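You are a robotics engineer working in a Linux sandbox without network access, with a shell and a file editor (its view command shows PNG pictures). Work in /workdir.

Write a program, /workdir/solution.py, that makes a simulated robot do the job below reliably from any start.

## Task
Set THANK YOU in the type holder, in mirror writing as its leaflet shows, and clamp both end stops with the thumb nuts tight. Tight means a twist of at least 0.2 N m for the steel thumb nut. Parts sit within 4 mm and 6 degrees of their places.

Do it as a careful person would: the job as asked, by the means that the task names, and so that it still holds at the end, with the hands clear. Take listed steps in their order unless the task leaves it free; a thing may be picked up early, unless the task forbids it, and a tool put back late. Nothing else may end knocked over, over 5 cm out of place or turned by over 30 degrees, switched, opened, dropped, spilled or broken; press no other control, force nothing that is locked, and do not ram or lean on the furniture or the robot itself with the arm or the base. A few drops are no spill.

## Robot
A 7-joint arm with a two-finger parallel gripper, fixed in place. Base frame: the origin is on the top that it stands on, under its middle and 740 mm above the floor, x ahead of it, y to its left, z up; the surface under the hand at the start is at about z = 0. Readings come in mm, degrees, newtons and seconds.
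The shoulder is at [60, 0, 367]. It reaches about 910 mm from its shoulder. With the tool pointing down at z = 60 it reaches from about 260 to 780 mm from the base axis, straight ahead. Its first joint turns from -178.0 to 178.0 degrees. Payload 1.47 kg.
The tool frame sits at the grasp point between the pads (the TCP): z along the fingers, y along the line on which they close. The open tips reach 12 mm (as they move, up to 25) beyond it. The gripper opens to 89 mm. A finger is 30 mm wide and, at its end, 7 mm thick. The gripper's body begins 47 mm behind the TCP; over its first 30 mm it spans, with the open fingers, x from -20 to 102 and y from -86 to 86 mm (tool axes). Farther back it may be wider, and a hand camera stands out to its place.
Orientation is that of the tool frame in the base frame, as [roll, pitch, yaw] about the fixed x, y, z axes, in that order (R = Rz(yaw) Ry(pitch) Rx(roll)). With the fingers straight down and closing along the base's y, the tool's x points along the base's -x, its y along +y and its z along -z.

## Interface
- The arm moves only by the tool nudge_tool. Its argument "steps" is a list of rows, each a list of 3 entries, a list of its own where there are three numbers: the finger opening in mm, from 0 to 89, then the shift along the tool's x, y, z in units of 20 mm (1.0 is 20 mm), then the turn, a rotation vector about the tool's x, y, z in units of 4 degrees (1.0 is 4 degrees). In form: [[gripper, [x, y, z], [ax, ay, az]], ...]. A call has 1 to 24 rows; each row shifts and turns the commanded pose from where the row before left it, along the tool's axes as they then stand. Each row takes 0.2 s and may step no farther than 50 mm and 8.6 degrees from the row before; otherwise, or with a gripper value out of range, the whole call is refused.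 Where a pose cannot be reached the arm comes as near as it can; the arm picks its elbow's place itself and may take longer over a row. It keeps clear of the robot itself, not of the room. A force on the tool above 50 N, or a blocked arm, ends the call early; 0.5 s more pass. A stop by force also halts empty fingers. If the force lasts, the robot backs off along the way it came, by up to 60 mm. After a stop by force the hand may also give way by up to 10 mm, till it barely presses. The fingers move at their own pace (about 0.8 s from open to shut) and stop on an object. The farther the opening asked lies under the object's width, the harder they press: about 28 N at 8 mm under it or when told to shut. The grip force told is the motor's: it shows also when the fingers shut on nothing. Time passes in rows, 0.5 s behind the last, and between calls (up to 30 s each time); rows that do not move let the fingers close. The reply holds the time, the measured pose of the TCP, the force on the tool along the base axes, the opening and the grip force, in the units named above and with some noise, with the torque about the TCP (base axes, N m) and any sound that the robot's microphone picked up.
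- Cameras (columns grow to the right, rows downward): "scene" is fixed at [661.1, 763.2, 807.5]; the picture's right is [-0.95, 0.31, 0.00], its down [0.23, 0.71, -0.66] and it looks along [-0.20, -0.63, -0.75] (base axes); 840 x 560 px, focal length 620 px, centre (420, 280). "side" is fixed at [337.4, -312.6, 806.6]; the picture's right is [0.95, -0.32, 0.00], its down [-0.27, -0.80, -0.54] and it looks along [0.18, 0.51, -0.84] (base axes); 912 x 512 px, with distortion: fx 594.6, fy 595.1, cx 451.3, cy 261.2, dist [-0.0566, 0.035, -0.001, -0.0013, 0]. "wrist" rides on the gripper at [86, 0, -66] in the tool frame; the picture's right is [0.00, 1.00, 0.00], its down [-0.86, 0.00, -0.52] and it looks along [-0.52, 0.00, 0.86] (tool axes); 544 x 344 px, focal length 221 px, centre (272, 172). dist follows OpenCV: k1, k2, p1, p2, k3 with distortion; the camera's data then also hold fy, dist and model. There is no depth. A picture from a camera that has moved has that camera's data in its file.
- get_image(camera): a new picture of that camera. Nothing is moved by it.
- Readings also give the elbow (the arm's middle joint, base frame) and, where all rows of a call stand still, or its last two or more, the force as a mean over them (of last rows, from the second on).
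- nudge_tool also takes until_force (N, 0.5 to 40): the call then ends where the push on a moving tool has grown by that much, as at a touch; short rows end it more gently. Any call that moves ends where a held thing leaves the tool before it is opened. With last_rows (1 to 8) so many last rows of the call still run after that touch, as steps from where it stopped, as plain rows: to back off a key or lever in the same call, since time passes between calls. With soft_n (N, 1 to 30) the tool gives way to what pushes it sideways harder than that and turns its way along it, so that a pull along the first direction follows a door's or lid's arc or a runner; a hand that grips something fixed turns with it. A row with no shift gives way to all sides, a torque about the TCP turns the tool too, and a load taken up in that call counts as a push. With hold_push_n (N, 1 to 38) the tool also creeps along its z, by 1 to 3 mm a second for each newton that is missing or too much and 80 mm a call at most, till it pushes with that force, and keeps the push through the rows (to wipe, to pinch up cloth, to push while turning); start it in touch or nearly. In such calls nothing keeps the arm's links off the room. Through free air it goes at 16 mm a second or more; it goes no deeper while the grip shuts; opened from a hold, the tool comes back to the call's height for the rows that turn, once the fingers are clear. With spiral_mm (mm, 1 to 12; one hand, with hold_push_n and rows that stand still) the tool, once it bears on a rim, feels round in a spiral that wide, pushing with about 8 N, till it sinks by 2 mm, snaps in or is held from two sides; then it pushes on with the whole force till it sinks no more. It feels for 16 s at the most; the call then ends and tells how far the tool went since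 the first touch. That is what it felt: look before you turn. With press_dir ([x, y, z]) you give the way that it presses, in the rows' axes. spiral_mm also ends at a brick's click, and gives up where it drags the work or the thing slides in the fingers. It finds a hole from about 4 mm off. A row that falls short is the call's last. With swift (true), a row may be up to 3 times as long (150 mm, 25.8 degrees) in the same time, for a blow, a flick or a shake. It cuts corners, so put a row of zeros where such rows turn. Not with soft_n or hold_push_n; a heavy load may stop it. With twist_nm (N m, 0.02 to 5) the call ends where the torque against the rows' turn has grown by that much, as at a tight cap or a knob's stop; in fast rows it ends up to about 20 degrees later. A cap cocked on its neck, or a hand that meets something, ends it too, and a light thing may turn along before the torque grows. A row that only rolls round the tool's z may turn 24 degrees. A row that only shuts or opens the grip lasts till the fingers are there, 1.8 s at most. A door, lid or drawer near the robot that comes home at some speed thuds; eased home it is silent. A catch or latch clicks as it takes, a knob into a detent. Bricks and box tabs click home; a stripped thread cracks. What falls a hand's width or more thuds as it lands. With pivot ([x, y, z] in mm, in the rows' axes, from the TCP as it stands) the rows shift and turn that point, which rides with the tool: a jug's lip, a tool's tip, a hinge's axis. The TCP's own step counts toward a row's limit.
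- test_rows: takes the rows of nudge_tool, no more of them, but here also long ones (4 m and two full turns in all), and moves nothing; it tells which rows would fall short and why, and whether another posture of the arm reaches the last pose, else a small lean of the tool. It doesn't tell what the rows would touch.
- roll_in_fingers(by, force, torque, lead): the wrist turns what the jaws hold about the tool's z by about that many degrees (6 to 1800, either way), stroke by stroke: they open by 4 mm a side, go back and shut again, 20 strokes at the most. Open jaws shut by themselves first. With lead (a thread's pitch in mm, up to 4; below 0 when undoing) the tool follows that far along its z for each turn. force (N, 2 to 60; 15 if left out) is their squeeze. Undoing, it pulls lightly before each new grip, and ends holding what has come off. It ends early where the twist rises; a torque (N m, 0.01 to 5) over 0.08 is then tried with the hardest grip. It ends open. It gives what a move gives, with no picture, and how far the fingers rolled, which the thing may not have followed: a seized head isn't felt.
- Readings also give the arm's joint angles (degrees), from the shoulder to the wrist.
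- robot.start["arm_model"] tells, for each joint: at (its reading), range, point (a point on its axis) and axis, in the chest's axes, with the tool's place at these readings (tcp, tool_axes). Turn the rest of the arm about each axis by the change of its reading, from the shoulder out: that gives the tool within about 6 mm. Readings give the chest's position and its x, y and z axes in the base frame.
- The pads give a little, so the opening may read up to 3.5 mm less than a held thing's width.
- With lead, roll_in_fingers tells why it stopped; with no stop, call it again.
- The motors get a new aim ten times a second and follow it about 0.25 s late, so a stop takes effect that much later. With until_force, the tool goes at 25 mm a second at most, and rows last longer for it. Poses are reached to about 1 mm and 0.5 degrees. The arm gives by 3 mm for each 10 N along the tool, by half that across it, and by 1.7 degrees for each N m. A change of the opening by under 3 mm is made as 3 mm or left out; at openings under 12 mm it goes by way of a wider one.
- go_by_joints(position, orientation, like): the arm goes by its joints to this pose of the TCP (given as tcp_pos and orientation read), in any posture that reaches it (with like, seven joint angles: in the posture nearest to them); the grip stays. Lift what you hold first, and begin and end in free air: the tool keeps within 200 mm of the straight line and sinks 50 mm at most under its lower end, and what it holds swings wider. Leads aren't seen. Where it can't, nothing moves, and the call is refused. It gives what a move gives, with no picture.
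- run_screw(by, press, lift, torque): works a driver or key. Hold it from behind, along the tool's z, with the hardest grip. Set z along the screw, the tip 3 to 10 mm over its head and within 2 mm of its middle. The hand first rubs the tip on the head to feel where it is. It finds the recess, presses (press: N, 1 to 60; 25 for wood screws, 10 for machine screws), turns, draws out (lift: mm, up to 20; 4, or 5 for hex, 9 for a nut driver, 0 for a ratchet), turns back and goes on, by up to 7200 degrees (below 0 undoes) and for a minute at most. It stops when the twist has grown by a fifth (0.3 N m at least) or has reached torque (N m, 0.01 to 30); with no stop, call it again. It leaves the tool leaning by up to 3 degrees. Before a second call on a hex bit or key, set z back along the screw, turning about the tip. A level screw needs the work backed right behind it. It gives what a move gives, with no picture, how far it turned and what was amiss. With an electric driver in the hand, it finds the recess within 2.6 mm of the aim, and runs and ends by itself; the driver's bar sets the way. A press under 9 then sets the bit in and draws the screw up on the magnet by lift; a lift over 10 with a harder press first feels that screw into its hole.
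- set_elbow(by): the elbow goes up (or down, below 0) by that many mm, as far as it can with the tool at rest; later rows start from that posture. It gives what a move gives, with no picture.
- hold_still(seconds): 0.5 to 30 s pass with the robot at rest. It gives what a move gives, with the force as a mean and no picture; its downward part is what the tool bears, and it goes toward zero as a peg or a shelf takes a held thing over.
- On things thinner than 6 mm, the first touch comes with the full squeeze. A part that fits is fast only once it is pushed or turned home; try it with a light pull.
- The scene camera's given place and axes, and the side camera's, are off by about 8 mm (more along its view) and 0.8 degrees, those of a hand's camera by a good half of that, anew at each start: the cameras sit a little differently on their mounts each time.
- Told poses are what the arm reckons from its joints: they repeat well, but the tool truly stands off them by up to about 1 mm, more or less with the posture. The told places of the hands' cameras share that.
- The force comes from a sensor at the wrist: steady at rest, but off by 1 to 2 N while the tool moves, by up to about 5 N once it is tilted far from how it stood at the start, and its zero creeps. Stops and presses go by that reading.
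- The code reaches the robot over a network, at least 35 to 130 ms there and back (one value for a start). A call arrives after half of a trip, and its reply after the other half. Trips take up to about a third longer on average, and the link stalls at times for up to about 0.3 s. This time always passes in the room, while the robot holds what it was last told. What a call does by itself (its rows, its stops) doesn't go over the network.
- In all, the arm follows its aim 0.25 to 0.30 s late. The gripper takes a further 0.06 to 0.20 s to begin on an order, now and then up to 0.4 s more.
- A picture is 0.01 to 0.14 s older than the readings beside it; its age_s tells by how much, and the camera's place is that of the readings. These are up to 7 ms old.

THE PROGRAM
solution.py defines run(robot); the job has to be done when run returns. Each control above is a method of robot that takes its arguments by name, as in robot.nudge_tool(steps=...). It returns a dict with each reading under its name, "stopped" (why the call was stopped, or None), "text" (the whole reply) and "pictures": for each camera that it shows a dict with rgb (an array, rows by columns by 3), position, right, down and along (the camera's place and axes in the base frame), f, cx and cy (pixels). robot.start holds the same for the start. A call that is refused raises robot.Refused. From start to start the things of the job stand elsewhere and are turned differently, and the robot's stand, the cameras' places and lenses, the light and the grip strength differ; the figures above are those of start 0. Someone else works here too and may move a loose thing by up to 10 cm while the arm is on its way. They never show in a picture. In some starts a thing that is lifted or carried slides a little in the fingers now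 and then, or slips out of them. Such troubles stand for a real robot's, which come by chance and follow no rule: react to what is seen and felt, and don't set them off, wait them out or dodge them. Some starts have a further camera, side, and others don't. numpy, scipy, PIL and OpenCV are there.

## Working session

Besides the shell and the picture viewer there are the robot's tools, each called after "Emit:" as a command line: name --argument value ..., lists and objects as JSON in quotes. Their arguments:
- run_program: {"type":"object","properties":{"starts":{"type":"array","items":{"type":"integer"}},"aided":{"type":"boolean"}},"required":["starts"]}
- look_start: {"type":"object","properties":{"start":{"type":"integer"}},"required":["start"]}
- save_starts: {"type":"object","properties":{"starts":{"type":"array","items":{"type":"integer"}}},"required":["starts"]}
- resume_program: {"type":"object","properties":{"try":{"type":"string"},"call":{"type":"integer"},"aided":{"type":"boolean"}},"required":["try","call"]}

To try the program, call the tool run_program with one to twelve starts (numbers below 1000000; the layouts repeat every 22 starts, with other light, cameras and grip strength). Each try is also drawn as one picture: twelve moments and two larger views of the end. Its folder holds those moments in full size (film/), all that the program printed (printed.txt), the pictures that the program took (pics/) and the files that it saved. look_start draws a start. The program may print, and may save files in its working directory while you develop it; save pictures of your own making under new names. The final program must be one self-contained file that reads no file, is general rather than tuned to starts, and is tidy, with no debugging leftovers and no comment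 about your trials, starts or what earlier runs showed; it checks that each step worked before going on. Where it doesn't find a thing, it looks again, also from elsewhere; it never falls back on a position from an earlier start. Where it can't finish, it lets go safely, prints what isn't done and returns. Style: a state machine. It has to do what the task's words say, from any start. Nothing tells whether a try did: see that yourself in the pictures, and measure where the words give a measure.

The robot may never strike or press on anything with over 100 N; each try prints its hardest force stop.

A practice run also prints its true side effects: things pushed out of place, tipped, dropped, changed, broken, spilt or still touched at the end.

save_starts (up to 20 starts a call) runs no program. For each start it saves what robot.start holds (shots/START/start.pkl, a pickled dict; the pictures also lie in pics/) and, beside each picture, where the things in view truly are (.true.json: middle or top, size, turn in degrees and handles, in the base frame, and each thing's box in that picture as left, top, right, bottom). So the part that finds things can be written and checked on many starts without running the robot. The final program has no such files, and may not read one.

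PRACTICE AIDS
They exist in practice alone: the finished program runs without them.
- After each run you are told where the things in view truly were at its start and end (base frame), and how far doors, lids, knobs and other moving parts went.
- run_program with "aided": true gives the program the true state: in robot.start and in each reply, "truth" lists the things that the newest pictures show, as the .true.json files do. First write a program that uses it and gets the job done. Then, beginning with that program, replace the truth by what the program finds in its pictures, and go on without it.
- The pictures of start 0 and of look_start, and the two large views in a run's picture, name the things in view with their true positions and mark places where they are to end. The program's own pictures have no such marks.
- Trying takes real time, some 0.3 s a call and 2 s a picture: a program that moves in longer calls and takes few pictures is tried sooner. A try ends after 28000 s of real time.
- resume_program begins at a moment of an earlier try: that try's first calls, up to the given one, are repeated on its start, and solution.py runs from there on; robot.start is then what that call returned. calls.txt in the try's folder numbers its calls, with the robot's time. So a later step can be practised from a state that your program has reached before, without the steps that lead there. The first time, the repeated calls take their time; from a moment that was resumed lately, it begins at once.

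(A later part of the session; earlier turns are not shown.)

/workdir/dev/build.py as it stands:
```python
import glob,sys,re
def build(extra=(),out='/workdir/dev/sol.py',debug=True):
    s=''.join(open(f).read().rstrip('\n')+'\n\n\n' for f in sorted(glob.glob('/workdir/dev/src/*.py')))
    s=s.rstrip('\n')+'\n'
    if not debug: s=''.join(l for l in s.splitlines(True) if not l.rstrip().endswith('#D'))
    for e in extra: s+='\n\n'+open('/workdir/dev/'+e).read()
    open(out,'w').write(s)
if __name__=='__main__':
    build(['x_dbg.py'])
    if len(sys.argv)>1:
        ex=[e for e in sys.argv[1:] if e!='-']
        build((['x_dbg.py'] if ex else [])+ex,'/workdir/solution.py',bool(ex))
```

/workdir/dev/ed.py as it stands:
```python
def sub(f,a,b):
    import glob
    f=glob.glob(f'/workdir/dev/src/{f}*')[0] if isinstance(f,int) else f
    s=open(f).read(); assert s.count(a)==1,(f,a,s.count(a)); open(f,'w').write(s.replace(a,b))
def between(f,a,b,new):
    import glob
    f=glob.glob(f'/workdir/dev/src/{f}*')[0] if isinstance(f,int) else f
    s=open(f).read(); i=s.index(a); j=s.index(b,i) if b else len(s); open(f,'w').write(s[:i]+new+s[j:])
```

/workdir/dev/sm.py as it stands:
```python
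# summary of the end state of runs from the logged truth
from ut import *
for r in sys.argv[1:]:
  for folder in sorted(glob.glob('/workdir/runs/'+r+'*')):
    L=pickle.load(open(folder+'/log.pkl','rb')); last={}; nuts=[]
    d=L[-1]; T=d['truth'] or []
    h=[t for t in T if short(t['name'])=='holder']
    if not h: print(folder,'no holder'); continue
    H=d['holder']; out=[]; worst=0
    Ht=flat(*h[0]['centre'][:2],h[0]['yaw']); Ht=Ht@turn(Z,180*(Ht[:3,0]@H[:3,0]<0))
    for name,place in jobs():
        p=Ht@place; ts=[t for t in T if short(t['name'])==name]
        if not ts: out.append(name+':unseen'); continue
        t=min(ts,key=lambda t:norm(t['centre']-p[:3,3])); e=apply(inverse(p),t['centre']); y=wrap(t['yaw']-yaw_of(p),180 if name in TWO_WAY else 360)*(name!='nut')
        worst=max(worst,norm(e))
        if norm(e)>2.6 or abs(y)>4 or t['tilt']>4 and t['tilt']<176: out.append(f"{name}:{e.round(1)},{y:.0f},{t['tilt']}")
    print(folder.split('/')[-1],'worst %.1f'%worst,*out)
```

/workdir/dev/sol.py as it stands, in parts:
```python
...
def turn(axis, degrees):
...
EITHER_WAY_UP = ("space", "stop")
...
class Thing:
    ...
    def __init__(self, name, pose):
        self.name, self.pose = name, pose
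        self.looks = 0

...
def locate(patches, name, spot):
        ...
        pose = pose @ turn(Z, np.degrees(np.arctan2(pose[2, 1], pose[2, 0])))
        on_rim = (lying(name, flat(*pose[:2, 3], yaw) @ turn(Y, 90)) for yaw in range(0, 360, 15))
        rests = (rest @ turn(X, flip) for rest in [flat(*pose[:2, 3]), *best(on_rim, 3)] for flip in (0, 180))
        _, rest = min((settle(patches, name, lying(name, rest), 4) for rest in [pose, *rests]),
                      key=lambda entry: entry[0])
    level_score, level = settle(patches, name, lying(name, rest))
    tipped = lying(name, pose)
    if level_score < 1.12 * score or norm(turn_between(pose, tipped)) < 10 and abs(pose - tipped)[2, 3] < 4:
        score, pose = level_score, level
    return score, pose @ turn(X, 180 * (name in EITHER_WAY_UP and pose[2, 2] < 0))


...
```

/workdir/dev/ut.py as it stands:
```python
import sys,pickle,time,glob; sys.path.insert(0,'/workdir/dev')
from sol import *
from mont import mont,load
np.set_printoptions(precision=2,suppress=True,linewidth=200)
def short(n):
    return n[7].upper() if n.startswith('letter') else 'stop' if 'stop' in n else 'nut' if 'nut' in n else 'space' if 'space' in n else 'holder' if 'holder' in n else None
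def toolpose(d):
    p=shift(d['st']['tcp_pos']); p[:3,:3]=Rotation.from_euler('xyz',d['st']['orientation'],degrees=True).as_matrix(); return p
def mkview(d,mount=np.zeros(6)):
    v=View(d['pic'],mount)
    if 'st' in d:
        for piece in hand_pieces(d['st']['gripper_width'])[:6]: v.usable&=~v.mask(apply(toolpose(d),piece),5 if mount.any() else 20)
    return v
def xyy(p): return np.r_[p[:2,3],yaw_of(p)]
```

```bash
cd /workdir/dev; cat > /tmp/e5.py <<'EOF'
import sys; sys.path.insert(0,'/workdir/dev')
from ed import *
sub(55,"""        score, pose = level_score, level
    return score, pose @ turn(X, 180 * (name in EITHER_WAY_UP and pose[2, 2] < 0))
""","""        return level_score, level
    return score, pose
""")
sub(20,"""        self.name, self.pose = name, pose
""","""        self.name = name
        self.pose = pose @ turn(X, 180 * (name in EITHER_WAY_UP and pose[2, 2] < 0))
""")
EOF
python3 /tmp/e5.py; grep -n "locate(\|\.examine(" src/*.py; python3 build.py; timeout 300 python3 t69.py 2 054_111 054_113 054_115;  python3 build.py x_tap.py x_drop.py
```

```text
src/55_fallen.py:24:def locate(patches, name, spot):
src/65_room.py:182:            name, pose = self.examine(views, thing.name, thing.pose[:3, 3])
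src/65_room.py:192:            score, pose = locate(patches, name, spot)
src/65_room.py:202:            rivals += [(*locate(patches, other, spot), other) for other in others]
src/80_job.py:269:            found, pose = self.room.examine(views, name, spot)
054_111 O2:1,0(1s) stop1:0(0s) Y1:0(0s) T2:1,0(0s) nut1:0(0s) T1:1,0(0s) nut1:0(1s)
054_113 H0:(0s) H1:1,0(1s) H2:1,0(0s) T1:0(0s) K1:0(0s) space0:0(0s) Y0:(0s) U1:0(0s) space0:(0s)
054_115 A1:0(0s) U1:0(0s) A1:1,0(0s) stop1:0(0s) stop1:0(0s) K0:(0s) stop1:0(0s) Y1:0(0s) stop1:0(0s)
```

Emit:
run_program --starts '[136,138,141]' --aided true

```text
start 136: the program ran to its end; ended at 1525 s after 960 calls; force stops 0; side effects: none; picture: runs/058_start136/film.png
truly, at the start (base frame, mm): type holder middle [240.0, -141.0, 19.0], turned -114.0 degrees; letter t type middle [553.0, -315.0, 12.0], turned 108.0 degrees; letter h type middle [-69.0, -313.0, 12.0], turned 145.0 degrees; letter a type middle [580.0, -453.0, 12.0], turned 75.0 degrees; letter n type middle [-103.0, -439.0, 12.0], turned 71.0 degrees; letter k type middle [471.0, -305.0, 12.0], turned 121.0 degrees; brass space middle [20.0, -309.0, 10.0], turned -138.0 degrees; letter y type middle [557.0, -106.0, 12.0], turned -99.0 degrees; letter o type middle [64.0, -343.0, 12.0], turned -29.0 degrees; letter u type middle [478.0, -257.0, 12.0], turned -90.0 degrees; black end stop middle [295.0, -365.0, 8.0], turned 102.0 degrees; black end stop middle [-166.0, -315.0, 8.0], turned -90.0 degrees; steel thumb nut middle [59.0, -223.0, 7.0], turned -44.0 degrees; steel thumb nut middle [-17.0, -252.0, 7.0], turned 19.0 degrees; type leaflet middle [262.0, -528.0, 133.0], turned -179.0 degrees; letter r type middle [-70.0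, -270.0, 12.0], turned -180.0 degrees
truly, at the end (base frame, mm): type holder middle [239.0, -140.0, 19.0], turned -114.0 degrees; letter t type middle [267.0, -78.0, 32.0], turned 65.0 degrees; letter h type middle [261.0, -93.0, 32.0], turned 65.0 degrees; letter a type middle [254.0, -109.0, 32.0], turned 65.0 degrees; letter n type middle [247.0, -124.0, 32.0], turned 65.0 degrees; letter k type middle [240.0, -140.0, 32.0], turned 65.0 degrees; brass space middle [233.0, -154.0, 30.0], turned 65.0 degrees; letter y type middle [227.0, -169.0, 32.0], turned 65.0 degrees; letter o type middle [219.0, -185.0, 32.0], turned -114.0 degrees; letter u type middle [212.0, -201.0, 32.0], turned 66.0 degrees; black end stop middle [282.0, -46.0, 19.0], turned 65.0 degrees; black end stop middle [197.0, -234.0, 19.0], turned -114.0 degrees; steel thumb nut middle [286.0, -36.0, 33.0], turned 164.0 degrees; steel thumb nut middle [192.0, -245.0, 33.0], turned 2.0 degrees; letter v type middle [-10.0, -200.0, 12.0], turned -180.0 degrees; letter e type middle [515.0, -270.0, 12.0], turned -177.0 degrees
THANK YOU is set and both end stops are clamped.
 -345.00 84.40]; 10 stop slipped out of fingers; SHORT carry nut ["row 3 (row 3: ar; DROP nut 0.11 [92.70 -222.00 115.40]; DROP nut 0.56 [93.30 -264.50 80.90]; 12 nut slipped out of fingers; rows [-65.00 -16.00 -21.00 177.00 -67.; rows [-156.00 14.00 41.00 171.00 -18.0; 12 nut slipped out of fingers

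start 138: the program ran to its end; ended at 1646 s after 1064 calls; force stops 0; side effects: none; picture: runs/058_start138/film.png
truly, at the start (base frame, mm): type holder middle [88.0, 366.0, 19.0], turned -6.0 degrees; letter t type middle [133.0, 495.0, 12.0], turned 78.0 degrees; letter h type middle [389.0, 132.0, 12.0], turned -27.0 degrees; letter a type middle [195.0, 475.0, 12.0], turned 45.0 degrees; letter n type middle [224.0, 171.0, 12.0], turned 114.0 degrees; letter k type middle [215.0, 724.0, 12.0], turned -132.0 degrees; brass space middle [137.0, 224.0, 10.0], turned 123.0 degrees; letter y type middle [347.0, 494.0, 12.0], turned 65.0 degrees; letter o type middle [298.0, 379.0, 12.0], turned -35.0 degrees; letter u type middle [26.0, 665.0, 12.0], turned 110.0 degrees; black end stop middle [276.0, 589.0, 8.0], turned -103.0 degrees; black end stop middle [334.0, 285.0, 8.0], turned 145.0 degrees; steel thumb nut middle [102.0, 636.0, 7.0], turned -122.0 degrees; steel thumb nut middle [243.0, 225.0, 7.0], turned 112.0 degrees; type leaflet middle [514.0, 405.0, 133.0], turned -93.0 degrees; letter v type middle [150.0, 140.0, 12.0], turned -90.0 degrees
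truly, at the end (base frame, mm): type holder middle [88.0, 365.0, 19.0], turned -6.0 degrees; letter t type middle [20.0, 373.0, 32.0], turned 174.0 degrees; letter h type middle [36.0, 371.0, 32.0], turned 174.0 degrees; letter a type middle [54.0, 369.0, 32.0], turned 174.0 degrees; letter n type middle [71.0, 367.0, 32.0], turned -6.0 degrees; letter k type middle [88.0, 366.0, 32.0], turned 174.0 degrees; brass space middle [103.0, 363.0, 30.0], turned -6.0 degrees; letter y type middle [119.0, 362.0, 32.0], turned 174.0 degrees; letter o type middle [137.0, 360.0, 32.0], turned 174.0 degrees; letter u type middle [155.0, 358.0, 32.0], turned 174.0 degrees; black end stop middle [190.0, 354.0, 19.0], turned -6.0 degrees; black end stop middle [-14.0, 377.0, 19.0], turned 173.0 degrees; steel thumb nut middle [202.0, 353.0, 33.0], turned 168.0 degrees; steel thumb nut middle [-26.0, 378.0, 33.0], turned -17.0 degrees; letter v type middle [150.0, 140.0, 12.0], turned -90.0 degrees; letter r type middle [220.0, 80.0, 12.0], turned -90.0 degrees
THANK YOU is set and both end stops are clamped.
 0.79 [218.40 409.30 88.80]; 10 stop slipped out of fingers; DROP nut 1 [-25.90 376.60 114.70]; 11 nut slipped out of fingers; DROP nut 0.55 [177.20 500.30 83.40]; 12 nut slipped out of fingers; rows [76.00 -4.00 9.00 155.00 1.00 29.; 12 nut has moved; 12 nut has moved; 12 nut slipped out of fingers

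start 141: the program ran to its end; ended at 1396 s after 920 calls; force stops 0; side effects: none; picture: runs/058_start141/film.png
truly, at the start (base frame, mm): type holder middle [245.0, 318.0, 19.0], turned 85.0 degrees; letter t type middle [144.0, 434.0, 12.0], turned 113.0 degrees; letter h type middle [347.0, -20.0, 12.0], turned -156.0 degrees; letter a type middle [210.0, 490.0, 12.0], turned -136.0 degrees; letter n type middle [313.0, 19.0, 12.0], turned 73.0 degrees; letter k type middle [137.0, 277.0, 12.0], turned 159.0 degrees; brass space middle [354.0, 246.0, 10.0], turned -108.0 degrees; letter y type middle [81.0, 342.0, 12.0], turned 127.0 degrees; letter o type middle [379.0, 305.0, 12.0], turned -20.0 degrees; letter u type middle [395.0, 552.0, 12.0], turned 127.0 degrees; black end stop middle [355.0, 424.0, 8.0], turned -142.0 degrees; black end stop middle [323.0, 157.0, 8.0], turned 90.0 degrees; steel thumb nut middle [127.0, 380.0, 7.0], turned -114.0 degrees; steel thumb nut middle [394.0, 149.0, 7.0], turned 58.0 degrees; type leaflet middle [570.0, 273.0, 133.0], turned -89.0 degrees; stamped proof lid middle [590.0, -70.0, 13.0], turned -96.0 degrees
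truly, at the end (base frame, mm): type holder middle [245.0, 318.0, 19.0], turned 85.0 degrees; letter t type middle [251.0, 386.0, 32.0], turned 85.0 degrees; letter h type middle [249.0, 370.0, 32.0], turned 85.0 degrees; letter a type middle [248.0, 352.0, 32.0], turned 85.0 degrees; letter n type middle [246.0, 335.0, 32.0], turned -95.0 degrees; letter k type middle [244.0, 318.0, 32.0], turned 85.0 degrees; brass space middle [244.0, 303.0, 30.0], turned -95.0 degrees; letter y type middle [242.0, 287.0, 32.0], turned 85.0 degrees; letter o type middle [241.0, 269.0, 32.0], turned 85.0 degrees; letter u type middle [239.0, 252.0, 32.0], turned 85.0 degrees; black end stop middle [253.0, 421.0, 19.0], turned 85.0 degrees; black end stop middle [236.0, 215.0, 19.0], turned -94.0 degrees; steel thumb nut middle [235.0, 204.0, 33.0], turned 139.0 degrees; steel thumb nut middle [254.0, 432.0, 33.0], turned -138.0 degrees; letter e type middle [270.0, 565.0, 12.0], turned -87.0 degrees; letter v type middle [200.0, 40.0, 12.0], turned -90.0 degrees
THANK YOU is set and both end stops are clamped.
 4 K slipped out of fingers; 6 Y is no longer where it was seen; DROP U 1 [238.90 243.20 94.00]; 8 U slipped out of fingers; DROP stop 0.43 [306.10 426.60 82.30]; 9 stop slipped out of fingers; DROP nut 0.68 [236.20 205.00 95.50]; 12 nut slipped out of fingers; rows [51.00 -17.00 -2.00 168.00 -24.00
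```

```bash
cd /workdir/dev; python3 sm.py 058; for s in 136 138 141; do echo == $s; grep "^!" ../runs/058_start$s/dbg.txt | grep -v "examined\|felt" | cut -c3-60 | tr '\n' ';' | sed 's/the //g; s/ out of fingers//g'; echo; done; rm -rf src_bak_056c; cp -r src src_bak_058
```

```text
058_start136 worst 1.6
058_start138 worst 1.7
058_start141 worst 1.8
== 136
DROP T 1 [263.90 -89.30 94.40];0 T slipped;0 T lies awkwardly;DROP H 0.48 [-60.60 -320.20 97.20];1 H slipped;1 H lies awkwardly;rows [-82.00 22.00 -17.00 177.00 7.00 -61.00 12.00] [-81.0;1 H lies awkwardly;rows [-36.00 -9.00 -56.00 174.00 34.00 -38.00 -18.00] [-71;DROP A 0.42 [502.00 -334.80 108.00];2 A slipped;2 A lies awkwardly;rows [-31.00 43.00 -3.00 98.00 -25.00 54.00 -44.00] [-23.0;DROP N 0.35 [-99.90 -430.80 104.10];3 N slipped;3 N lies awkwardly;3 N lies awkwardly;DROP space 0.53 [28.20 -302.80 99.10];5 space slipped;DROP stop 0.40 [6.50 -345.00 84.40];10 stop slipped;SHORT carry nut ["row 3 (row 3: arm would meet rob;DROP nut 0.11 [92.70 -222.00 115.40];DROP nut 0.56 [93.30 -264.50 80.90];12 nut slipped;12 nut lies awkwardly;rows [-65.00 -16.00 -21.00 177.00 -67.00 19.00 -67.00] [-1;rows [-156.00 14.00 41.00 171.00 -18.00 -53.00 -11.00] [-1;12 nut lies awkwardly;12 nut slipped;12 nut lies awkwardly;
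== 138
DROP T 0.14 [114.80 473.10 82.90];0 T slipped;0 T lies awkwardly;rows [105.00 42.00 -0.00 93.00 -4.00 79.00 -6.00] [81.00 4;DROP H 0.66 [380.40 134.20 102.50];1 H slipped;1 H lies awkwardly;1 H lies awkwardly;DROP A 1 [61.70 368.30 93.50];2 A slipped;2 A lies awkwardly;4 K lies awkwardly;5 space lies awkwardly;DROP space 0.64 [211.60 301.00 87.80];5 space slipped;DROP O 0.79 [291.90 383.20 107.20];7 O slipped;7 O lies awkwardly;rows [74.00 28.00 -5.00 129.00 -71.00 33.00 -41.00] [83.00;7 O lies awkwardly;DROP stop 0.37 [326.40 290.70 91.40];9 stop slipped;DROP stop 0.79 [218.40 409.30 88.80];10 stop slipped;DROP nut 1 [-25.90 376.60 114.70];11 nut slipped;11 nut lies awkwardly;DROP nut 0.55 [177.20 500.30 83.40];12 nut slipped;rows [76.00 -4.00 9.00 155.00 1.00 29.00 -20.00] [109.00 4;12 nut lies awkwardly;12 nut has moved;12 nut lies awkwardly;12 nut lies awkwardly;12 nut has moved;12 nut lies awkwardly;12 nut slipped;12 nut lies awkwardly;12 nut lies awkwardly;
== 141
DROP H 0.64 [347.00 230.00 89.20];1 H slipped;1 H lies awkwardly;DROP A 0.20 [215.90 495.90 88.30];2 A slipped;2 A lies awkwardly;DROP N 1 [247.30 326.70 93.30];3 N slipped;3 N lies awkwardly;3 N lies awkwardly;4 K lies awkwardly;DROP K 0.91 [227.30 324.10 92.80];4 K slipped;4 K lies awkwardly;4 K lies awkwardly;6 Y is no longer where it was seen;DROP U 1 [238.90 243.20 94.00];8 U slipped;8 U lies awkwardly;DROP stop 0.43 [306.10 426.60 82.30];9 stop slipped;9 stop lies awkwardly;DROP nut 0.68 [236.20 205.00 95.50];12 nut slipped;12 nut lies awkwardly;rows [51.00 -17.00 -2.00 168.00 -24.00 38.00 -47.00] [42.0;12 nut lies awkwardly;
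```

Emit:
run_program --starts '[139,140,142,144,145,147,148,149]' --aided true

```text
start 139: the program ran to its end; ended at 1517 s after 952 calls; force stops 0; side effects: none; picture: runs/059_start139/film.png
truly, at the start (base frame, mm): type holder middle [108.0, 438.0, 19.0], turned -80.0 degrees; letter t type middle [354.0, 493.0, 12.0], turned 135.0 degrees; letter h type middle [376.0, 3.0, 12.0], turned -12.0 degrees; letter a type middle [412.0, 149.0, 12.0], turned -45.0 degrees; letter n type middle [286.0, 4.0, 12.0], turned -168.0 degrees; letter k type middle [454.0, 571.0, 12.0], turned 82.0 degrees; brass space middle [253.0, 234.0, 10.0], turned 121.0 degrees; letter y type middle [272.0, 702.0, 12.0], turned 108.0 degrees; letter o type middle [358.0, 73.0, 12.0], turned 167.0 degrees; letter u type middle [258.0, 315.0, 12.0], turned 35.0 degrees; black end stop middle [371.0, 309.0, 8.0], turned 170.0 degrees; black end stop middle [300.0, 68.0, 8.0], turned 78.0 degrees; steel thumb nut middle [309.0, 389.0, 7.0], turned 111.0 degrees; steel thumb nut middle [404.0, -122.0, 7.0], turned 180.0 degrees; letter e type middle [270.0, 515.0, 12.0], turned -87.0 degrees; type leaflet middle [563.0, 221.0, 133.0], turned -94.0 degrees
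truly, at the end (base frame, mm): type holder middle [108.0, 438.0, 19.0], turned -80.0 degrees; letter t type middle [96.0, 505.0, 32.0], turned 100.0 degrees; letter h type middle [99.0, 489.0, 32.0], turned 100.0 degrees; letter a type middle [102.0, 472.0, 32.0], turned 100.0 degrees; letter n type middle [105.0, 455.0, 32.0], turned 100.0 degrees; letter k type middle [108.0, 438.0, 32.0], turned 100.0 degrees; brass space middle [111.0, 422.0, 30.0], turned 100.0 degrees; letter y type middle [113.0, 407.0, 32.0], turned 100.0 degrees; letter o type middle [116.0, 389.0, 32.0], turned -80.0 degrees; letter u type middle [120.0, 371.0, 32.0], turned 100.0 degrees; black end stop middle [90.0, 539.0, 19.0], turned 100.0 degrees; black end stop middle [126.0, 336.0, 19.0], turned -80.0 degrees; steel thumb nut middle [88.0, 551.0, 33.0], turned -101.0 degrees; steel thumb nut middle [128.0, 325.0, 33.0], turned 10.0 degrees; letter e type middle [270.0, 515.0, 12.0], turned -87.0 degrees
THANK YOU is set and both end stops are clamped.
ay to place of the; 10 there is no way to place of the; 10 there is no way to place of the; DROP stop 0.44 [284.60 263.80 82.40]; 10 stop slipped out of fingers; 10 there is no way to place of the; 10 there is no way to place of the; DROP nut 0.46 [376.70 148.60 78.70]; 12 nut slipped out of fingers

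start 140: the program ran to its end; ended at 1529 s after 1003 calls; force stops 0; side effects: none; picture: runs/059_start140/film.png
truly, at the start (base frame, mm): type holder middle [222.0, 350.0, 19.0], turned 85.0 degrees; letter t type middle [269.0, 627.0, 12.0], turned 126.0 degrees; letter h type middle [373.0, 426.0, 12.0], turned 25.0 degrees; letter a type middle [305.0, 495.0, 12.0], turned -49.0 degrees; letter n type middle [187.0, 30.0, 12.0], turned 102.0 degrees; letter k type middle [233.0, 749.0, 12.0], turned 123.0 degrees; brass space middle [361.0, 185.0, 10.0], turned 111.0 degrees; letter y type middle [23.0, 562.0, 12.0], turned -86.0 degrees; letter o type middle [313.0, 240.0, 12.0], turned 63.0 degrees; letter u type middle [421.0, 710.0, 12.0], turned -134.0 degrees; black end stop middle [361.0, 516.0, 8.0], turned -47.0 degrees; black end stop middle [331.0, 316.0, 8.0], turned 30.0 degrees; steel thumb nut middle [293.0, 674.0, 7.0], turned -73.0 degrees; steel thumb nut middle [305.0, 153.0, 7.0], turned 160.0 degrees; type leaflet middle [517.0, 427.0, 133.0], turned -91.0 degrees; letter r type middle [220.0, 80.0, 12.0], turned -90.0 degrees
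truly, at the end (base frame, mm): type holder middle [222.0, 350.0, 19.0], turned 85.0 degrees; letter t type middle [227.0, 418.0, 32.0], turned 86.0 degrees; letter h type middle [226.0, 401.0, 32.0], turned 86.0 degrees; letter a type middle [225.0, 384.0, 32.0], turned 86.0 degrees; letter n type middle [223.0, 367.0, 32.0], turned -94.0 degrees; letter k type middle [222.0, 350.0, 32.0], turned 86.0 degrees; brass space middle [221.0, 334.0, 30.0], turned 86.0 degrees; letter y type middle [220.0, 319.0, 32.0], turned 86.0 degrees; letter o type middle [218.0, 301.0, 32.0], turned 86.0 degrees; letter u type middle [217.0, 282.0, 32.0], turned 86.0 degrees; black end stop middle [214.0, 247.0, 19.0], turned -95.0 degrees; black end stop middle [230.0, 453.0, 19.0], turned 86.0 degrees; steel thumb nut middle [213.0, 236.0, 33.0], turned -35.0 degrees; steel thumb nut middle [231.0, 464.0, 33.0], turned -58.0 degrees; letter v type middle [150.0, 140.0, 12.0], turned -90.0 degrees; letter r type middle [220.0, 80.0, 12.0], turned -90.0 degrees
THANK YOU is set and both end stops are clamped.
 out of fingers; DROP Y 0.91 [218.90 308.90 94.90]; 6 Y slipped out of fingers; 6 Y has slid in fingers; 8 U slipped out of fingers; DROP U 0.21 [275.50 531.70 121.90]; 8 U slipped out of fingers; DROP stop 0.46 [340.80 321.40 94.30]; 9 stop slipped out of fingers; 12 nut is no longer where it was s

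start 142: the program ran to its end; ended at 1595 s after 1072 calls; force stops 0; side effects: none; picture: runs/059_start142/film.png
truly, at the start (base frame, mm): type holder middle [240.0, 300.0, 19.0], turned -90.0 degrees; letter t type middle [356.0, 245.0, 12.0], turned -111.0 degrees; letter h type middle [324.0, 307.0, 12.0], turned -16.0 degrees; letter a type middle [114.0, 479.0, 12.0], turned -78.0 degrees; letter n type middle [326.0, 154.0, 12.0], turned -155.0 degrees; letter k type middle [413.0, 585.0, 12.0], turned 106.0 degrees; brass space middle [411.0, 194.0, 10.0], turned -10.0 degrees; letter y type middle [166.0, 504.0, 12.0], turned -167.0 degrees; letter o type middle [481.0, 22.0, 12.0], turned -103.0 degrees; letter u type middle [304.0, 522.0, 12.0], turned -168.0 degrees; black end stop middle [312.0, 459.0, 8.0], turned -3.0 degrees; black end stop middle [386.0, 339.0, 8.0], turned 37.0 degrees; steel thumb nut middle [404.0, 435.0, 7.0], turned -129.0 degrees; steel thumb nut middle [401.0, 35.0, 7.0], turned 94.0 degrees; letter e type middle [270.0, 565.0, 12.0], turned -87.0 degrees; letter v type middle [200.0, 40.0, 12.0], turned -90.0 degrees
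truly, at the end (base frame, mm): type holder middle [240.0, 300.0, 19.0], turned -90.0 degrees; letter t type middle [240.0, 368.0, 32.0], turned 90.0 degrees; letter h type middle [241.0, 352.0, 32.0], turned 90.0 degrees; letter a type middle [241.0, 335.0, 32.0], turned 90.0 degrees; letter n type middle [240.0, 317.0, 32.0], turned -91.0 degrees; letter k type middle [240.0, 300.0, 32.0], turned 90.0 degrees; brass space middle [240.0, 284.0, 30.0], turned 90.0 degrees; letter y type middle [240.0, 269.0, 32.0], turned 90.0 degrees; letter o type middle [240.0, 251.0, 32.0], turned 90.0 degrees; letter u type middle [240.0, 233.0, 32.0], turned 90.0 degrees; black end stop middle [240.0, 197.0, 19.0], turned -90.0 degrees; black end stop middle [240.0, 403.0, 19.0], turned 90.0 degrees; steel thumb nut middle [240.0, 185.0, 33.0], turned -148.0 degrees; steel thumb nut middle [241.0, 415.0, 33.0], turned 17.0 degrees; letter v type middle [200.0, 40.0, 12.0], turned -90.0 degrees; letter e type middle [270.0, 565.0, 12.0], turned -87.0 degrees
THANK YOU is set and both end stops are clamped.
10 91.80]; 10 stop slipped out of fingers; DROP nut 1 [239.20 413.90 86.60]; 11 nut slipped out of fingers; 11 nut has moved; DROP nut 0.44 [346.20 332.40 86.80]; 12 nut slipped out of fingers; 12 nut has moved; 12 nut is no longer where it was s; 12 nut has moved; 12 fingers shut on nothing in plac

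start 144: the program ran to its end; ended at 1010 s after 607 calls; force stops 0; side effects: none; picture: runs/059_start144/film.png
truly, at the start (base frame, mm): type holder middle [240.0, 300.0, 19.0], turned -90.0 degrees; letter t type middle [99.0, 537.0, 12.0], turned 74.0 degrees; letter h type middle [384.0, 248.0, 12.0], turned -131.0 degrees; letter a type middle [338.0, 528.0, 12.0], turned -50.0 degrees; letter n type middle [346.0, -69.0, 12.0], turned -74.0 degrees; letter k type middle [111.0, 662.0, 12.0], turned 119.0 degrees; brass space middle [525.0, 89.0, 10.0], turned -46.0 degrees; letter y type middle [101.0, 585.0, 12.0], turned 66.0 degrees; letter o type middle [331.0, 6.0, 12.0], turned -57.0 degrees; letter u type middle [72.0, 453.0, 12.0], turned -56.0 degrees; black end stop middle [394.0, 335.0, 8.0], turned -138.0 degrees; black end stop middle [325.0, 302.0, 8.0], turned 45.0 degrees; steel thumb nut middle [423.0, 397.0, 7.0], turned -78.0 degrees; steel thumb nut middle [135.0, 252.0, 7.0], turned 137.0 degrees; letter e type middle [270.0, 565.0, 12.0], turned -87.0 degrees
truly, at the end (base frame, mm): type holder middle [240.0, 300.0, 19.0], turned -90.0 degrees; letter t type middle [240.0, 368.0, 32.0], turned 90.0 degrees; letter h type middle [240.0, 352.0, 32.0], turned 90.0 degrees; letter a type middle [240.0, 335.0, 32.0], turned 90.0 degrees; letter n type middle [240.0, 317.0, 32.0], turned -90.0 degrees; letter k type middle [240.0, 300.0, 32.0], turned 90.0 degrees; brass space middle [685.0, 21.0, 7.0], turned 175.0 degrees; letter y type middle [101.0, 585.0, 12.0], turned 66.0 degrees; letter o type middle [331.0, 6.0, 12.0], turned -57.0 degrees; letter u type middle [72.0, 453.0, 12.0], turned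 -56.0 degrees; black end stop middle [394.0, 335.0, 8.0], turned -138.0 degrees; black end stop middle [325.0, 302.0, 8.0], turned 45.0 degrees; steel thumb nut middle [423.0, 397.0, 7.0], turned -78.0 degrees; steel thumb nut middle [135.0, 252.0, 7.0], turned 137.0 degrees; stamped proof lid middle [590.0, -70.0, 13.0], turned -96.0 degrees; letter r type middle [270.0, -20.0, 12.0], turned -90.0 degrees
Not done: space, Y, O, U, stop, stop, nut, nut; the space cannot be reached.
 space cannot be reached; 5 space cannot be reached; 5 space cannot be reached; 5 space cannot be reached; 5 space cannot be reached; 5 space cannot be reached; 5 space cannot be reached; 5 space cannot be reached; 5 space cannot be reached; 5 space cannot be reached; GIVE UP space cannot be reached

start 145: the program ran to its end; ended at 1389 s after 903 calls; force stops 0; side effects: none; picture: runs/059_start145/film.png
truly, at the start (base frame, mm): type holder middle [176.0, 327.0, 19.0], turned -169.0 degrees; letter t type middle [313.0, 595.0, 12.0], turned 11.0 degrees; letter h type middle [339.0, 240.0, 12.0], turned -94.0 degrees; letter a type middle [410.0, 501.0, 12.0], turned -53.0 degrees; letter n type middle [311.0, -15.0, 12.0], turned -28.0 degrees; letter k type middle [222.0, 481.0, 12.0], turned -18.0 degrees; brass space middle [380.0, 182.0, 10.0], turned 128.0 degrees; letter y type middle [430.0, 597.0, 12.0], turned 45.0 degrees; letter o type middle [259.0, 17.0, 12.0], turned 168.0 degrees; letter u type middle [207.0, 656.0, 12.0], turned 119.0 degrees; black end stop middle [148.0, 471.0, 8.0], turned 23.0 degrees; black end stop middle [271.0, 172.0, 8.0], turned -21.0 degrees; steel thumb nut middle [285.0, 707.0, 7.0], turned -165.0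 degrees; steel thumb nut middle [412.0, 133.0, 7.0], turned 58.0 degrees; letter e type middle [270.0, 565.0, 12.0], turned -87.0 degrees
truly, at the end (base frame, mm): 
THANK YOU is set and both end stops are clamped.
O 0.60 [270.20 224.10 115.30]; 7 O slipped out of fingers; rows [33.00 15.00 5.00 141.00 35.00 52; DROP stop 1 [284.40 348.80 88.80]; 9 stop slipped out of fingers; 11 nut has moved; DROP nut 1 [287.10 348.40 86.00]; 11 nut slipped out of fingers; 11 nut is no longer where it was s; 11 nut has moved

start 147: the program ran to its end; ended at 2038 s after 1330 calls; force stops 0; side effects: none; picture: runs/059_start147/film.png
truly, at the start (base frame, mm): type holder middle [306.0, 88.0, 19.0], turned -60.0 degrees; letter t type middle [519.0, 109.0, 12.0], turned -89.0 degrees; letter h type middle [363.0, -241.0, 12.0], turned -145.0 degrees; letter a type middle [472.0, 208.0, 12.0], turned -116.0 degrees; letter n type middle [204.0, -155.0, 12.0], turned 149.0 degrees; letter k type middle [456.0, 75.0, 12.0], turned -123.0 degrees; brass space middle [101.0, -231.0, 10.0], turned 81.0 degrees; letter y type middle [492.0, 149.0, 12.0], turned -101.0 degrees; letter o type middle [161.0, -52.0, 12.0], turned -8.0 degrees; letter u type middle [734.0, 191.0, 12.0], turned -177.0 degrees; black end stop middle [343.0, 299.0, 8.0], turned -180.0 degrees; black end stop middle [254.0, -193.0, 8.0], turned 9.0 degrees; steel thumb nut middle [505.0, 41.0, 7.0], turned -90.0 degrees; steel thumb nut middle [521.0, -24.0, 7.0], turned -161.0 degrees; type leaflet middle [662.0, -139.0, 133.0], turned -137.0 degrees; letter e type middle [590.0, 209.0, 12.0], turned -132.0 degrees
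truly, at the end (base frame, mm): 
THANK YOU is set and both end stops are clamped.
 18.00 175.00 -6.00 ; WOULD would fall short: row 22 (row 22; rows [-59.00 11.00 38.00 176.00 -15.00; WOULD would fall short: row 18, 19, 20; rows [-0.00 34.00 -4.00 176.00 -5.00 -; WOULD would fall short: row 2, 3, 4, 6; rows [59.00 24.00 -23.00 149.00 4.00 -; SHORT approach nut ["row 1 (row 1: the

start 148: the program ran to its end; ended at 1608 s after 1211 calls; force stops 0; side effects: none; picture: runs/059_start148/film.png
truly, at the start (base frame, mm): type holder middle [142.0, 453.0, 19.0], turned -77.0 degrees; letter t type middle [121.0, 632.0, 12.0], turned -17.0 degrees; letter h type middle [247.0, 358.0, 12.0], turned -75.0 degrees; letter a type middle [418.0, 472.0, 12.0], turned -178.0 degrees; letter n type middle [179.0, 201.0, 12.0], turned 135.0 degrees; letter k type middle [272.0, 712.0, 12.0], turned 74.0 degrees; brass space middle [471.0, 91.0, 10.0], turned 44.0 degrees; letter y type middle [382.0, 699.0, 12.0], turned -31.0 degrees; letter o type middle [329.0, 250.0, 12.0], turned -117.0 degrees; letter u type middle [377.0, 475.0, 12.0], turned 118.0 degrees; black end stop middle [330.0, 399.0, 8.0], turned 158.0 degrees; black end stop middle [399.0, 247.0, 8.0], turned 11.0 degrees; steel thumb nut middle [365.0, 598.0, 7.0], turned 175.0 degrees; steel thumb nut middle [315.0, 148.0, 7.0], turned -30.0 degrees; letter v type middle [200.0, 90.0, 12.0], turned -90.0 degrees; letter r type middle [270.0, 30.0, 12.0], turned -90.0 degrees
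truly, at the end (base frame, mm): type holder middle [142.0, 453.0, 19.0], turned -77.0 degrees; letter t type middle [127.0, 519.0, 32.0], turned 103.0 degrees; letter h type middle [131.0, 503.0, 32.0], turned 103.0 degrees; letter a type middle [135.0, 486.0, 32.0], turned 103.0 degrees; letter n type middle [139.0, 469.0, 32.0], turned -77.0 degrees; letter k type middle [142.0, 453.0, 32.0], turned 103.0 degrees; brass space middle [146.0, 437.0, 30.0], turned 103.0 degrees; letter y type middle [149.0, 422.0, 32.0], turned 103.0 degrees; letter o type middle [154.0, 405.0, 32.0], turned -77.0 degrees; letter u type middle [158.0, 388.0, 32.0], turned 103.0 degrees; black end stop middle [119.0, 554.0, 19.0], turned 103.0 degrees; black end stop middle [166.0, 353.0, 19.0], turned -77.0 degrees; steel thumb nut middle [168.0, 341.0, 33.0], turned 117.0 degrees; steel thumb nut middle [116.0, 565.0, 33.0], turned 3.0 degrees; letter e type middle [270.0, 615.0, 12.0], turned -87.0 degrees; letter v type middle [200.0, 90.0, 12.0], turned -90.0 degrees
THANK YOU is set and both end stops are clamped.
ed out of fingers; DROP Y 1 [267.90 553.80 114.60]; 6 Y slipped out of fingers; 6 Y has slid in fingers; DROP O 1 [154.60 396.50 92.50]; 7 O slipped out of fingers; DROP stop 1 [115.90 562.50 89.40]; 9 stop slipped out of fingers; rows [92.00 54.00 0.00 70.00 -7.00 84.; 9 stop slipped out of fingers

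start 149: the program ran to its end; ended at 1303 s after 891 calls; force stops 0; side effects: none; picture: runs/059_start149/film.png
truly, at the start (base frame, mm): type holder middle [266.0, 376.0, 19.0], turned 85.0 degrees; letter t type middle [138.0, 455.0, 12.0], turned -139.0 degrees; letter h type middle [387.0, 94.0, 12.0], turned 46.0 degrees; letter a type middle [305.0, 690.0, 12.0], turned 165.0 degrees; letter n type middle [256.0, 2.0, 12.0], turned -146.0 degrees; letter k type middle [81.0, 418.0, 12.0], turned 24.0 degrees; brass space middle [281.0, 180.0, 10.0], turned -35.0 degrees; letter y type middle [135.0, 586.0, 12.0], turned 68.0 degrees; letter o type middle [239.0, 208.0, 12.0], turned 165.0 degrees; letter u type middle [252.0, 778.0, 12.0], turned 14.0 degrees; black end stop middle [263.0, 578.0, 8.0], turned -13.0 degrees; black end stop middle [313.0, 130.0, 8.0], turned -171.0 degrees; steel thumb nut middle [360.0, 546.0, 7.0], turned 78.0 degrees; steel thumb nut middle [233.0, 144.0, 7.0], turned 133.0 degrees
truly, at the end (base frame, mm): type holder middle [266.0, 376.0, 19.0], turned 85.0 degrees; letter t type middle [272.0, 444.0, 32.0], turned 85.0 degrees; letter h type middle [270.0, 428.0, 32.0], turned 85.0 degrees; letter a type middle [269.0, 411.0, 32.0], turned 85.0 degrees; letter n type middle [268.0, 393.0, 32.0], turned -95.0 degrees; letter k type middle [266.0, 376.0, 32.0], turned 84.0 degrees; brass space middle [264.0, 361.0, 30.0], turned -95.0 degrees; letter y type middle [263.0, 345.0, 32.0], turned 85.0 degrees; letter o type middle [262.0, 327.0, 32.0], turned 85.0 degrees; letter u type middle [260.0, 310.0, 32.0], turned 85.0 degrees; black end stop middle [275.0, 479.0, 19.0], turned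 85.0 degrees; black end stop middle [257.0, 274.0, 19.0], turned -95.0 degrees; steel thumb nut middle [255.0, 262.0, 33.0], turned 3.0 degrees; steel thumb nut middle [276.0, 490.0, 33.0], turned 167.0 degrees; type leaflet middle [520.0, 419.0, 133.0], turned -88.0 degrees; letter v type middle [150.0, 140.0, 12.0], turned -90.0 degrees
THANK YOU is set and both end stops are clamped.
 [-8.00 96.00 54.00 155.00 -0.00 -; DROP K 0.38 [74.50 414.90 94.10]; 4 K slipped out of fingers; DROP O 0.94 [260.00 312.90 115.70]; 7 O slipped out of fingers; DROP stop 0.65 [306.10 127.20 100.90]; 10 stop slipped out of fingers; DROP nut 0.73 [295.50 395.50 130.00]; 11 nut slipped out of fingers
```

```bash
cd /workdir/dev; python3 sm.py 059; echo == 144; awk '/DROP space|space slipped/{f=1} f' ../runs/059_start144/dbg.txt | grep -v "things" | head -40 | cut -c1-140; echo == 139;  grep -n -B8 -A8 -m2 "no way to the place" ../runs/059_start139/dbg.txt | cut -c1-150; grep -c "no way to" ../runs/059_start139/dbg.txt; echo == 147; grep "^!" ../runs/059_start147/dbg.txt | grep -v "examined\|felt" | cut -c3-50 | tr '\n' ';' | sed 's/the //g; s/ out of fingers//g'
```

```text
059_start139 worst 1.2
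059_start140 worst 1.6
059_start142 worst 1.6
059_start144 worst 517.0 space:[-262.3 -445.   -22.5],85,90 Y:[317.4 139.  -19.5],-24,0 O:[-243.9  -91.   -19.5],33,0 U:[220.3 168.  -19.5],-146,0 stop:[-100.7  -85.   -11.5],-45,0 stop:[-104.7   85.   -11.5],135,0 nut:[ -17.7 -183.   -26.5],-0,0 nut:[ -66.7 -105.   -26.5],-0,0
/workdir/runs/059_start145 no holder
/workdir/runs/059_start147 no holder
059_start148 worst 1.2
059_start149 worst 1.8
== 144
! DROP space 1 [530.30 81.70 150.60]
lost space <535.8 93.5 160.6|133.7>
! 5 the space slipped out of the fingers
search space <535.6 93.5 189.5|133.7>
  pic 100 call 397
  pic 101 call 401
  pic 102 call 403
  pic 103 call 405
  pic 104 call 407
  pic 105 call 409
  pic 106 call 411
  stray [676.36 20.87 25.00] 1.63
  stray [428.36 -261.63 50.00] 0.94
examine space <-8.7 474.4 329.9|8.5>
  pic 107 call 415
  stray [679.56 21.67 32.00] 0.94
! examined space <685.6 20.1 7.0|5.4> [-1.00 0.00 0.00] 0.17 1
! examined space <685.5 20.1 7.0|-166.4> [-1.00 -0.00 -0.00] 0.15 1
inspect space <596.5 45.2 88.2|-16.7>
  look at <109.3 2.0 10.0|0.0> 1
inspect space <596.5 45.2 88.2|-16.7>
  look at <109.3 2.0 10.0|0.0> 2
inspect space <596.5 45.2 88.2|-16.7>
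  look at <109.3 2.0 10.0|0.0> 3
inspect space <596.5 45.2 88.2|-16.7>
choose space <596.5 45.2 88.2|-16.7>
review space <596.5 45.2 88.2|-16.7>
  pic 108 call 419
  pic 109 call 421
  review 2 [True, True, True, True, True]
choose space <217.5 291.2 154.0|20.0>
approach space <217.5 291.2 154.0|20.0>
! 5 the space cannot be reached
free_up space <217.5 291.2 154.0|20.0>
search space <217.5 291.2 154.0|20.0>
  pic 110 call 425
  pic 111 call 427
  stray [681.54 20.08 12.00] 1.74
  stray [653.54 -11.92 50.00] 0.80
examine space <628.3 -38.3 183.0|-135.3>
== 139
487-choose stop <87.9 546.9 92.6|100.5>
488-approach stop <87.9 546.9 92.6|100.5>
489-  pic 125 call 489
490-  measured 0.25 <0.0 -0.5 0.0|-0.1> True 37.00 0
491-take stop <300.9 76.7 82.2|77.4>
492-  pic 126 call 493
493-  gripped 0.30 0.31 [-1.00 0.43 -0.00]
494-carry stop <301.5 76.8 76.6|77.4>
495:! 10 there is no way to the place of the stop
496-set_down stop <301.5 76.8 76.6|77.4>
497-  stopped nudge_tool stopped in row 20: the force on the tool changed by as much as [377.7, 159.9, 30.9] [0.7, 0.1, -0.1]
498-  put <376.0 150.0 7.3|77.4> [-0.00 -0.01 1.00]
499-examine stop <376.9 160.0 81.2|77.4>
500-  pic 127 call 500
501-  pic 128 call 502
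502-  pic 129 call 504
503-  stray [376.85 160.38 7.00] 2.74
--
509-choose stop <366.0 144.3 86.3|32.3>
510-approach stop <366.0 144.3 86.3|32.3>
511-  pic 130 call 508
512-  measured 0.26 <-0.5 -0.5 0.0|-0.3> True 37.00 0
513-take stop <376.6 159.6 81.8|78.0>
514-  pic 131 call 512
515-  gripped 0.30 0.32 [-0.42 0.45 0.00]
516-carry stop <376.4 158.8 76.2|77.2>
517:! 10 there is no way to the place of the stop
518-set_down stop <376.4 158.8 76.2|77.2>
519-  stopped nudge_tool stopped in row 20: the force on the tool changed by as much as [377.2, 159.5, 31.2] [0.2, -0.1, 0.1]
520-  put <375.6 150.2 7.5|77.2> [-0.00 0.00 1.00]
521-examine stop <375.9 159.2 81.3|77.2>
522-  pic 132 call 519
523-  pic 133 call 521
524-  pic 134 call 523
525-  stray [376.36 155.81 7.00] 2.71
6
== 147
DROP T 0.79 [327.30 147.80 95.00];0 T slipped;0 T lies awkwardly;0 T lies awkwardly;1 H has slid in fingers;DROP H 0.96 [289.10 127.00 93.10];1 H slipped;1 H lies awkwardly;1 H lies awkwardly;1 H lies awkwardly;1 H slipped;1 H lies awkwardly;rows [16.00 31.00 27.00 126.00 125.00 -5.00 31.0;DROP A 0.53 [383.50 160.60 93.70];2 A slipped;2 A lies awkwardly;DROP N 0.91 [308.20 65.80 91.70];3 N slipped;rows [30.00 -4.00 -0.00 173.00 -30.00 33.00 -13.;3 N lies awkwardly;DROP K 1 [302.50 91.70 218.80];4 K slipped;4 K lies awkwardly;4 K lies awkwardly;DROP space 0.63 [295.70 -87.90 87.90];5 space slipped;5 space lies awkwardly;5 space lies awkwardly;rows [-16.00 4.00 -4.00 159.00 -59.00 9.00 -89.0;5 space slipped;DROP Y 0.67 [386.40 81.10 93.90];6 Y slipped;6 Y lies awkwardly;6 Y slipped;6 Y lies awkwardly;6 Y lies awkwardly;7 O has moved;7 O lies awkwardly;8 U has slid in fingers;8 U slipped;DROP U 1 [410.60 82.10 115.50];8 U slipped;8 U lies awkwardly;DROP stop 1 [362.20 -7.60 90.00];10 stop slipped;10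 stop lies awkwardly;DROP nut 0.29 [476.90 -19.40 79.50];12 nut slipped;rows [-21.00 11.00 18.00 175.00 -6.00 -24.00 -14;WOULD would fall short: row 22 (row 22: arm ;rows [-59.00 11.00 38.00 176.00 -15.00 -57.00 -1;WOULD would fall short: row 18, 19, 20 (row 18: ;rows [-0.00 34.00 -4.00 176.00 -5.00 -68.00 22.0;WOULD would fall short: row 2, 3, 4, 6, 12, 13 (;rows [59.00 24.00 -23.00 149.00 4.00 -11.00 52.0;SHORT approach nut ["row 1 (row 1: arm would;12 nut lies awkwardly;12 nut lies awkwardly;
```

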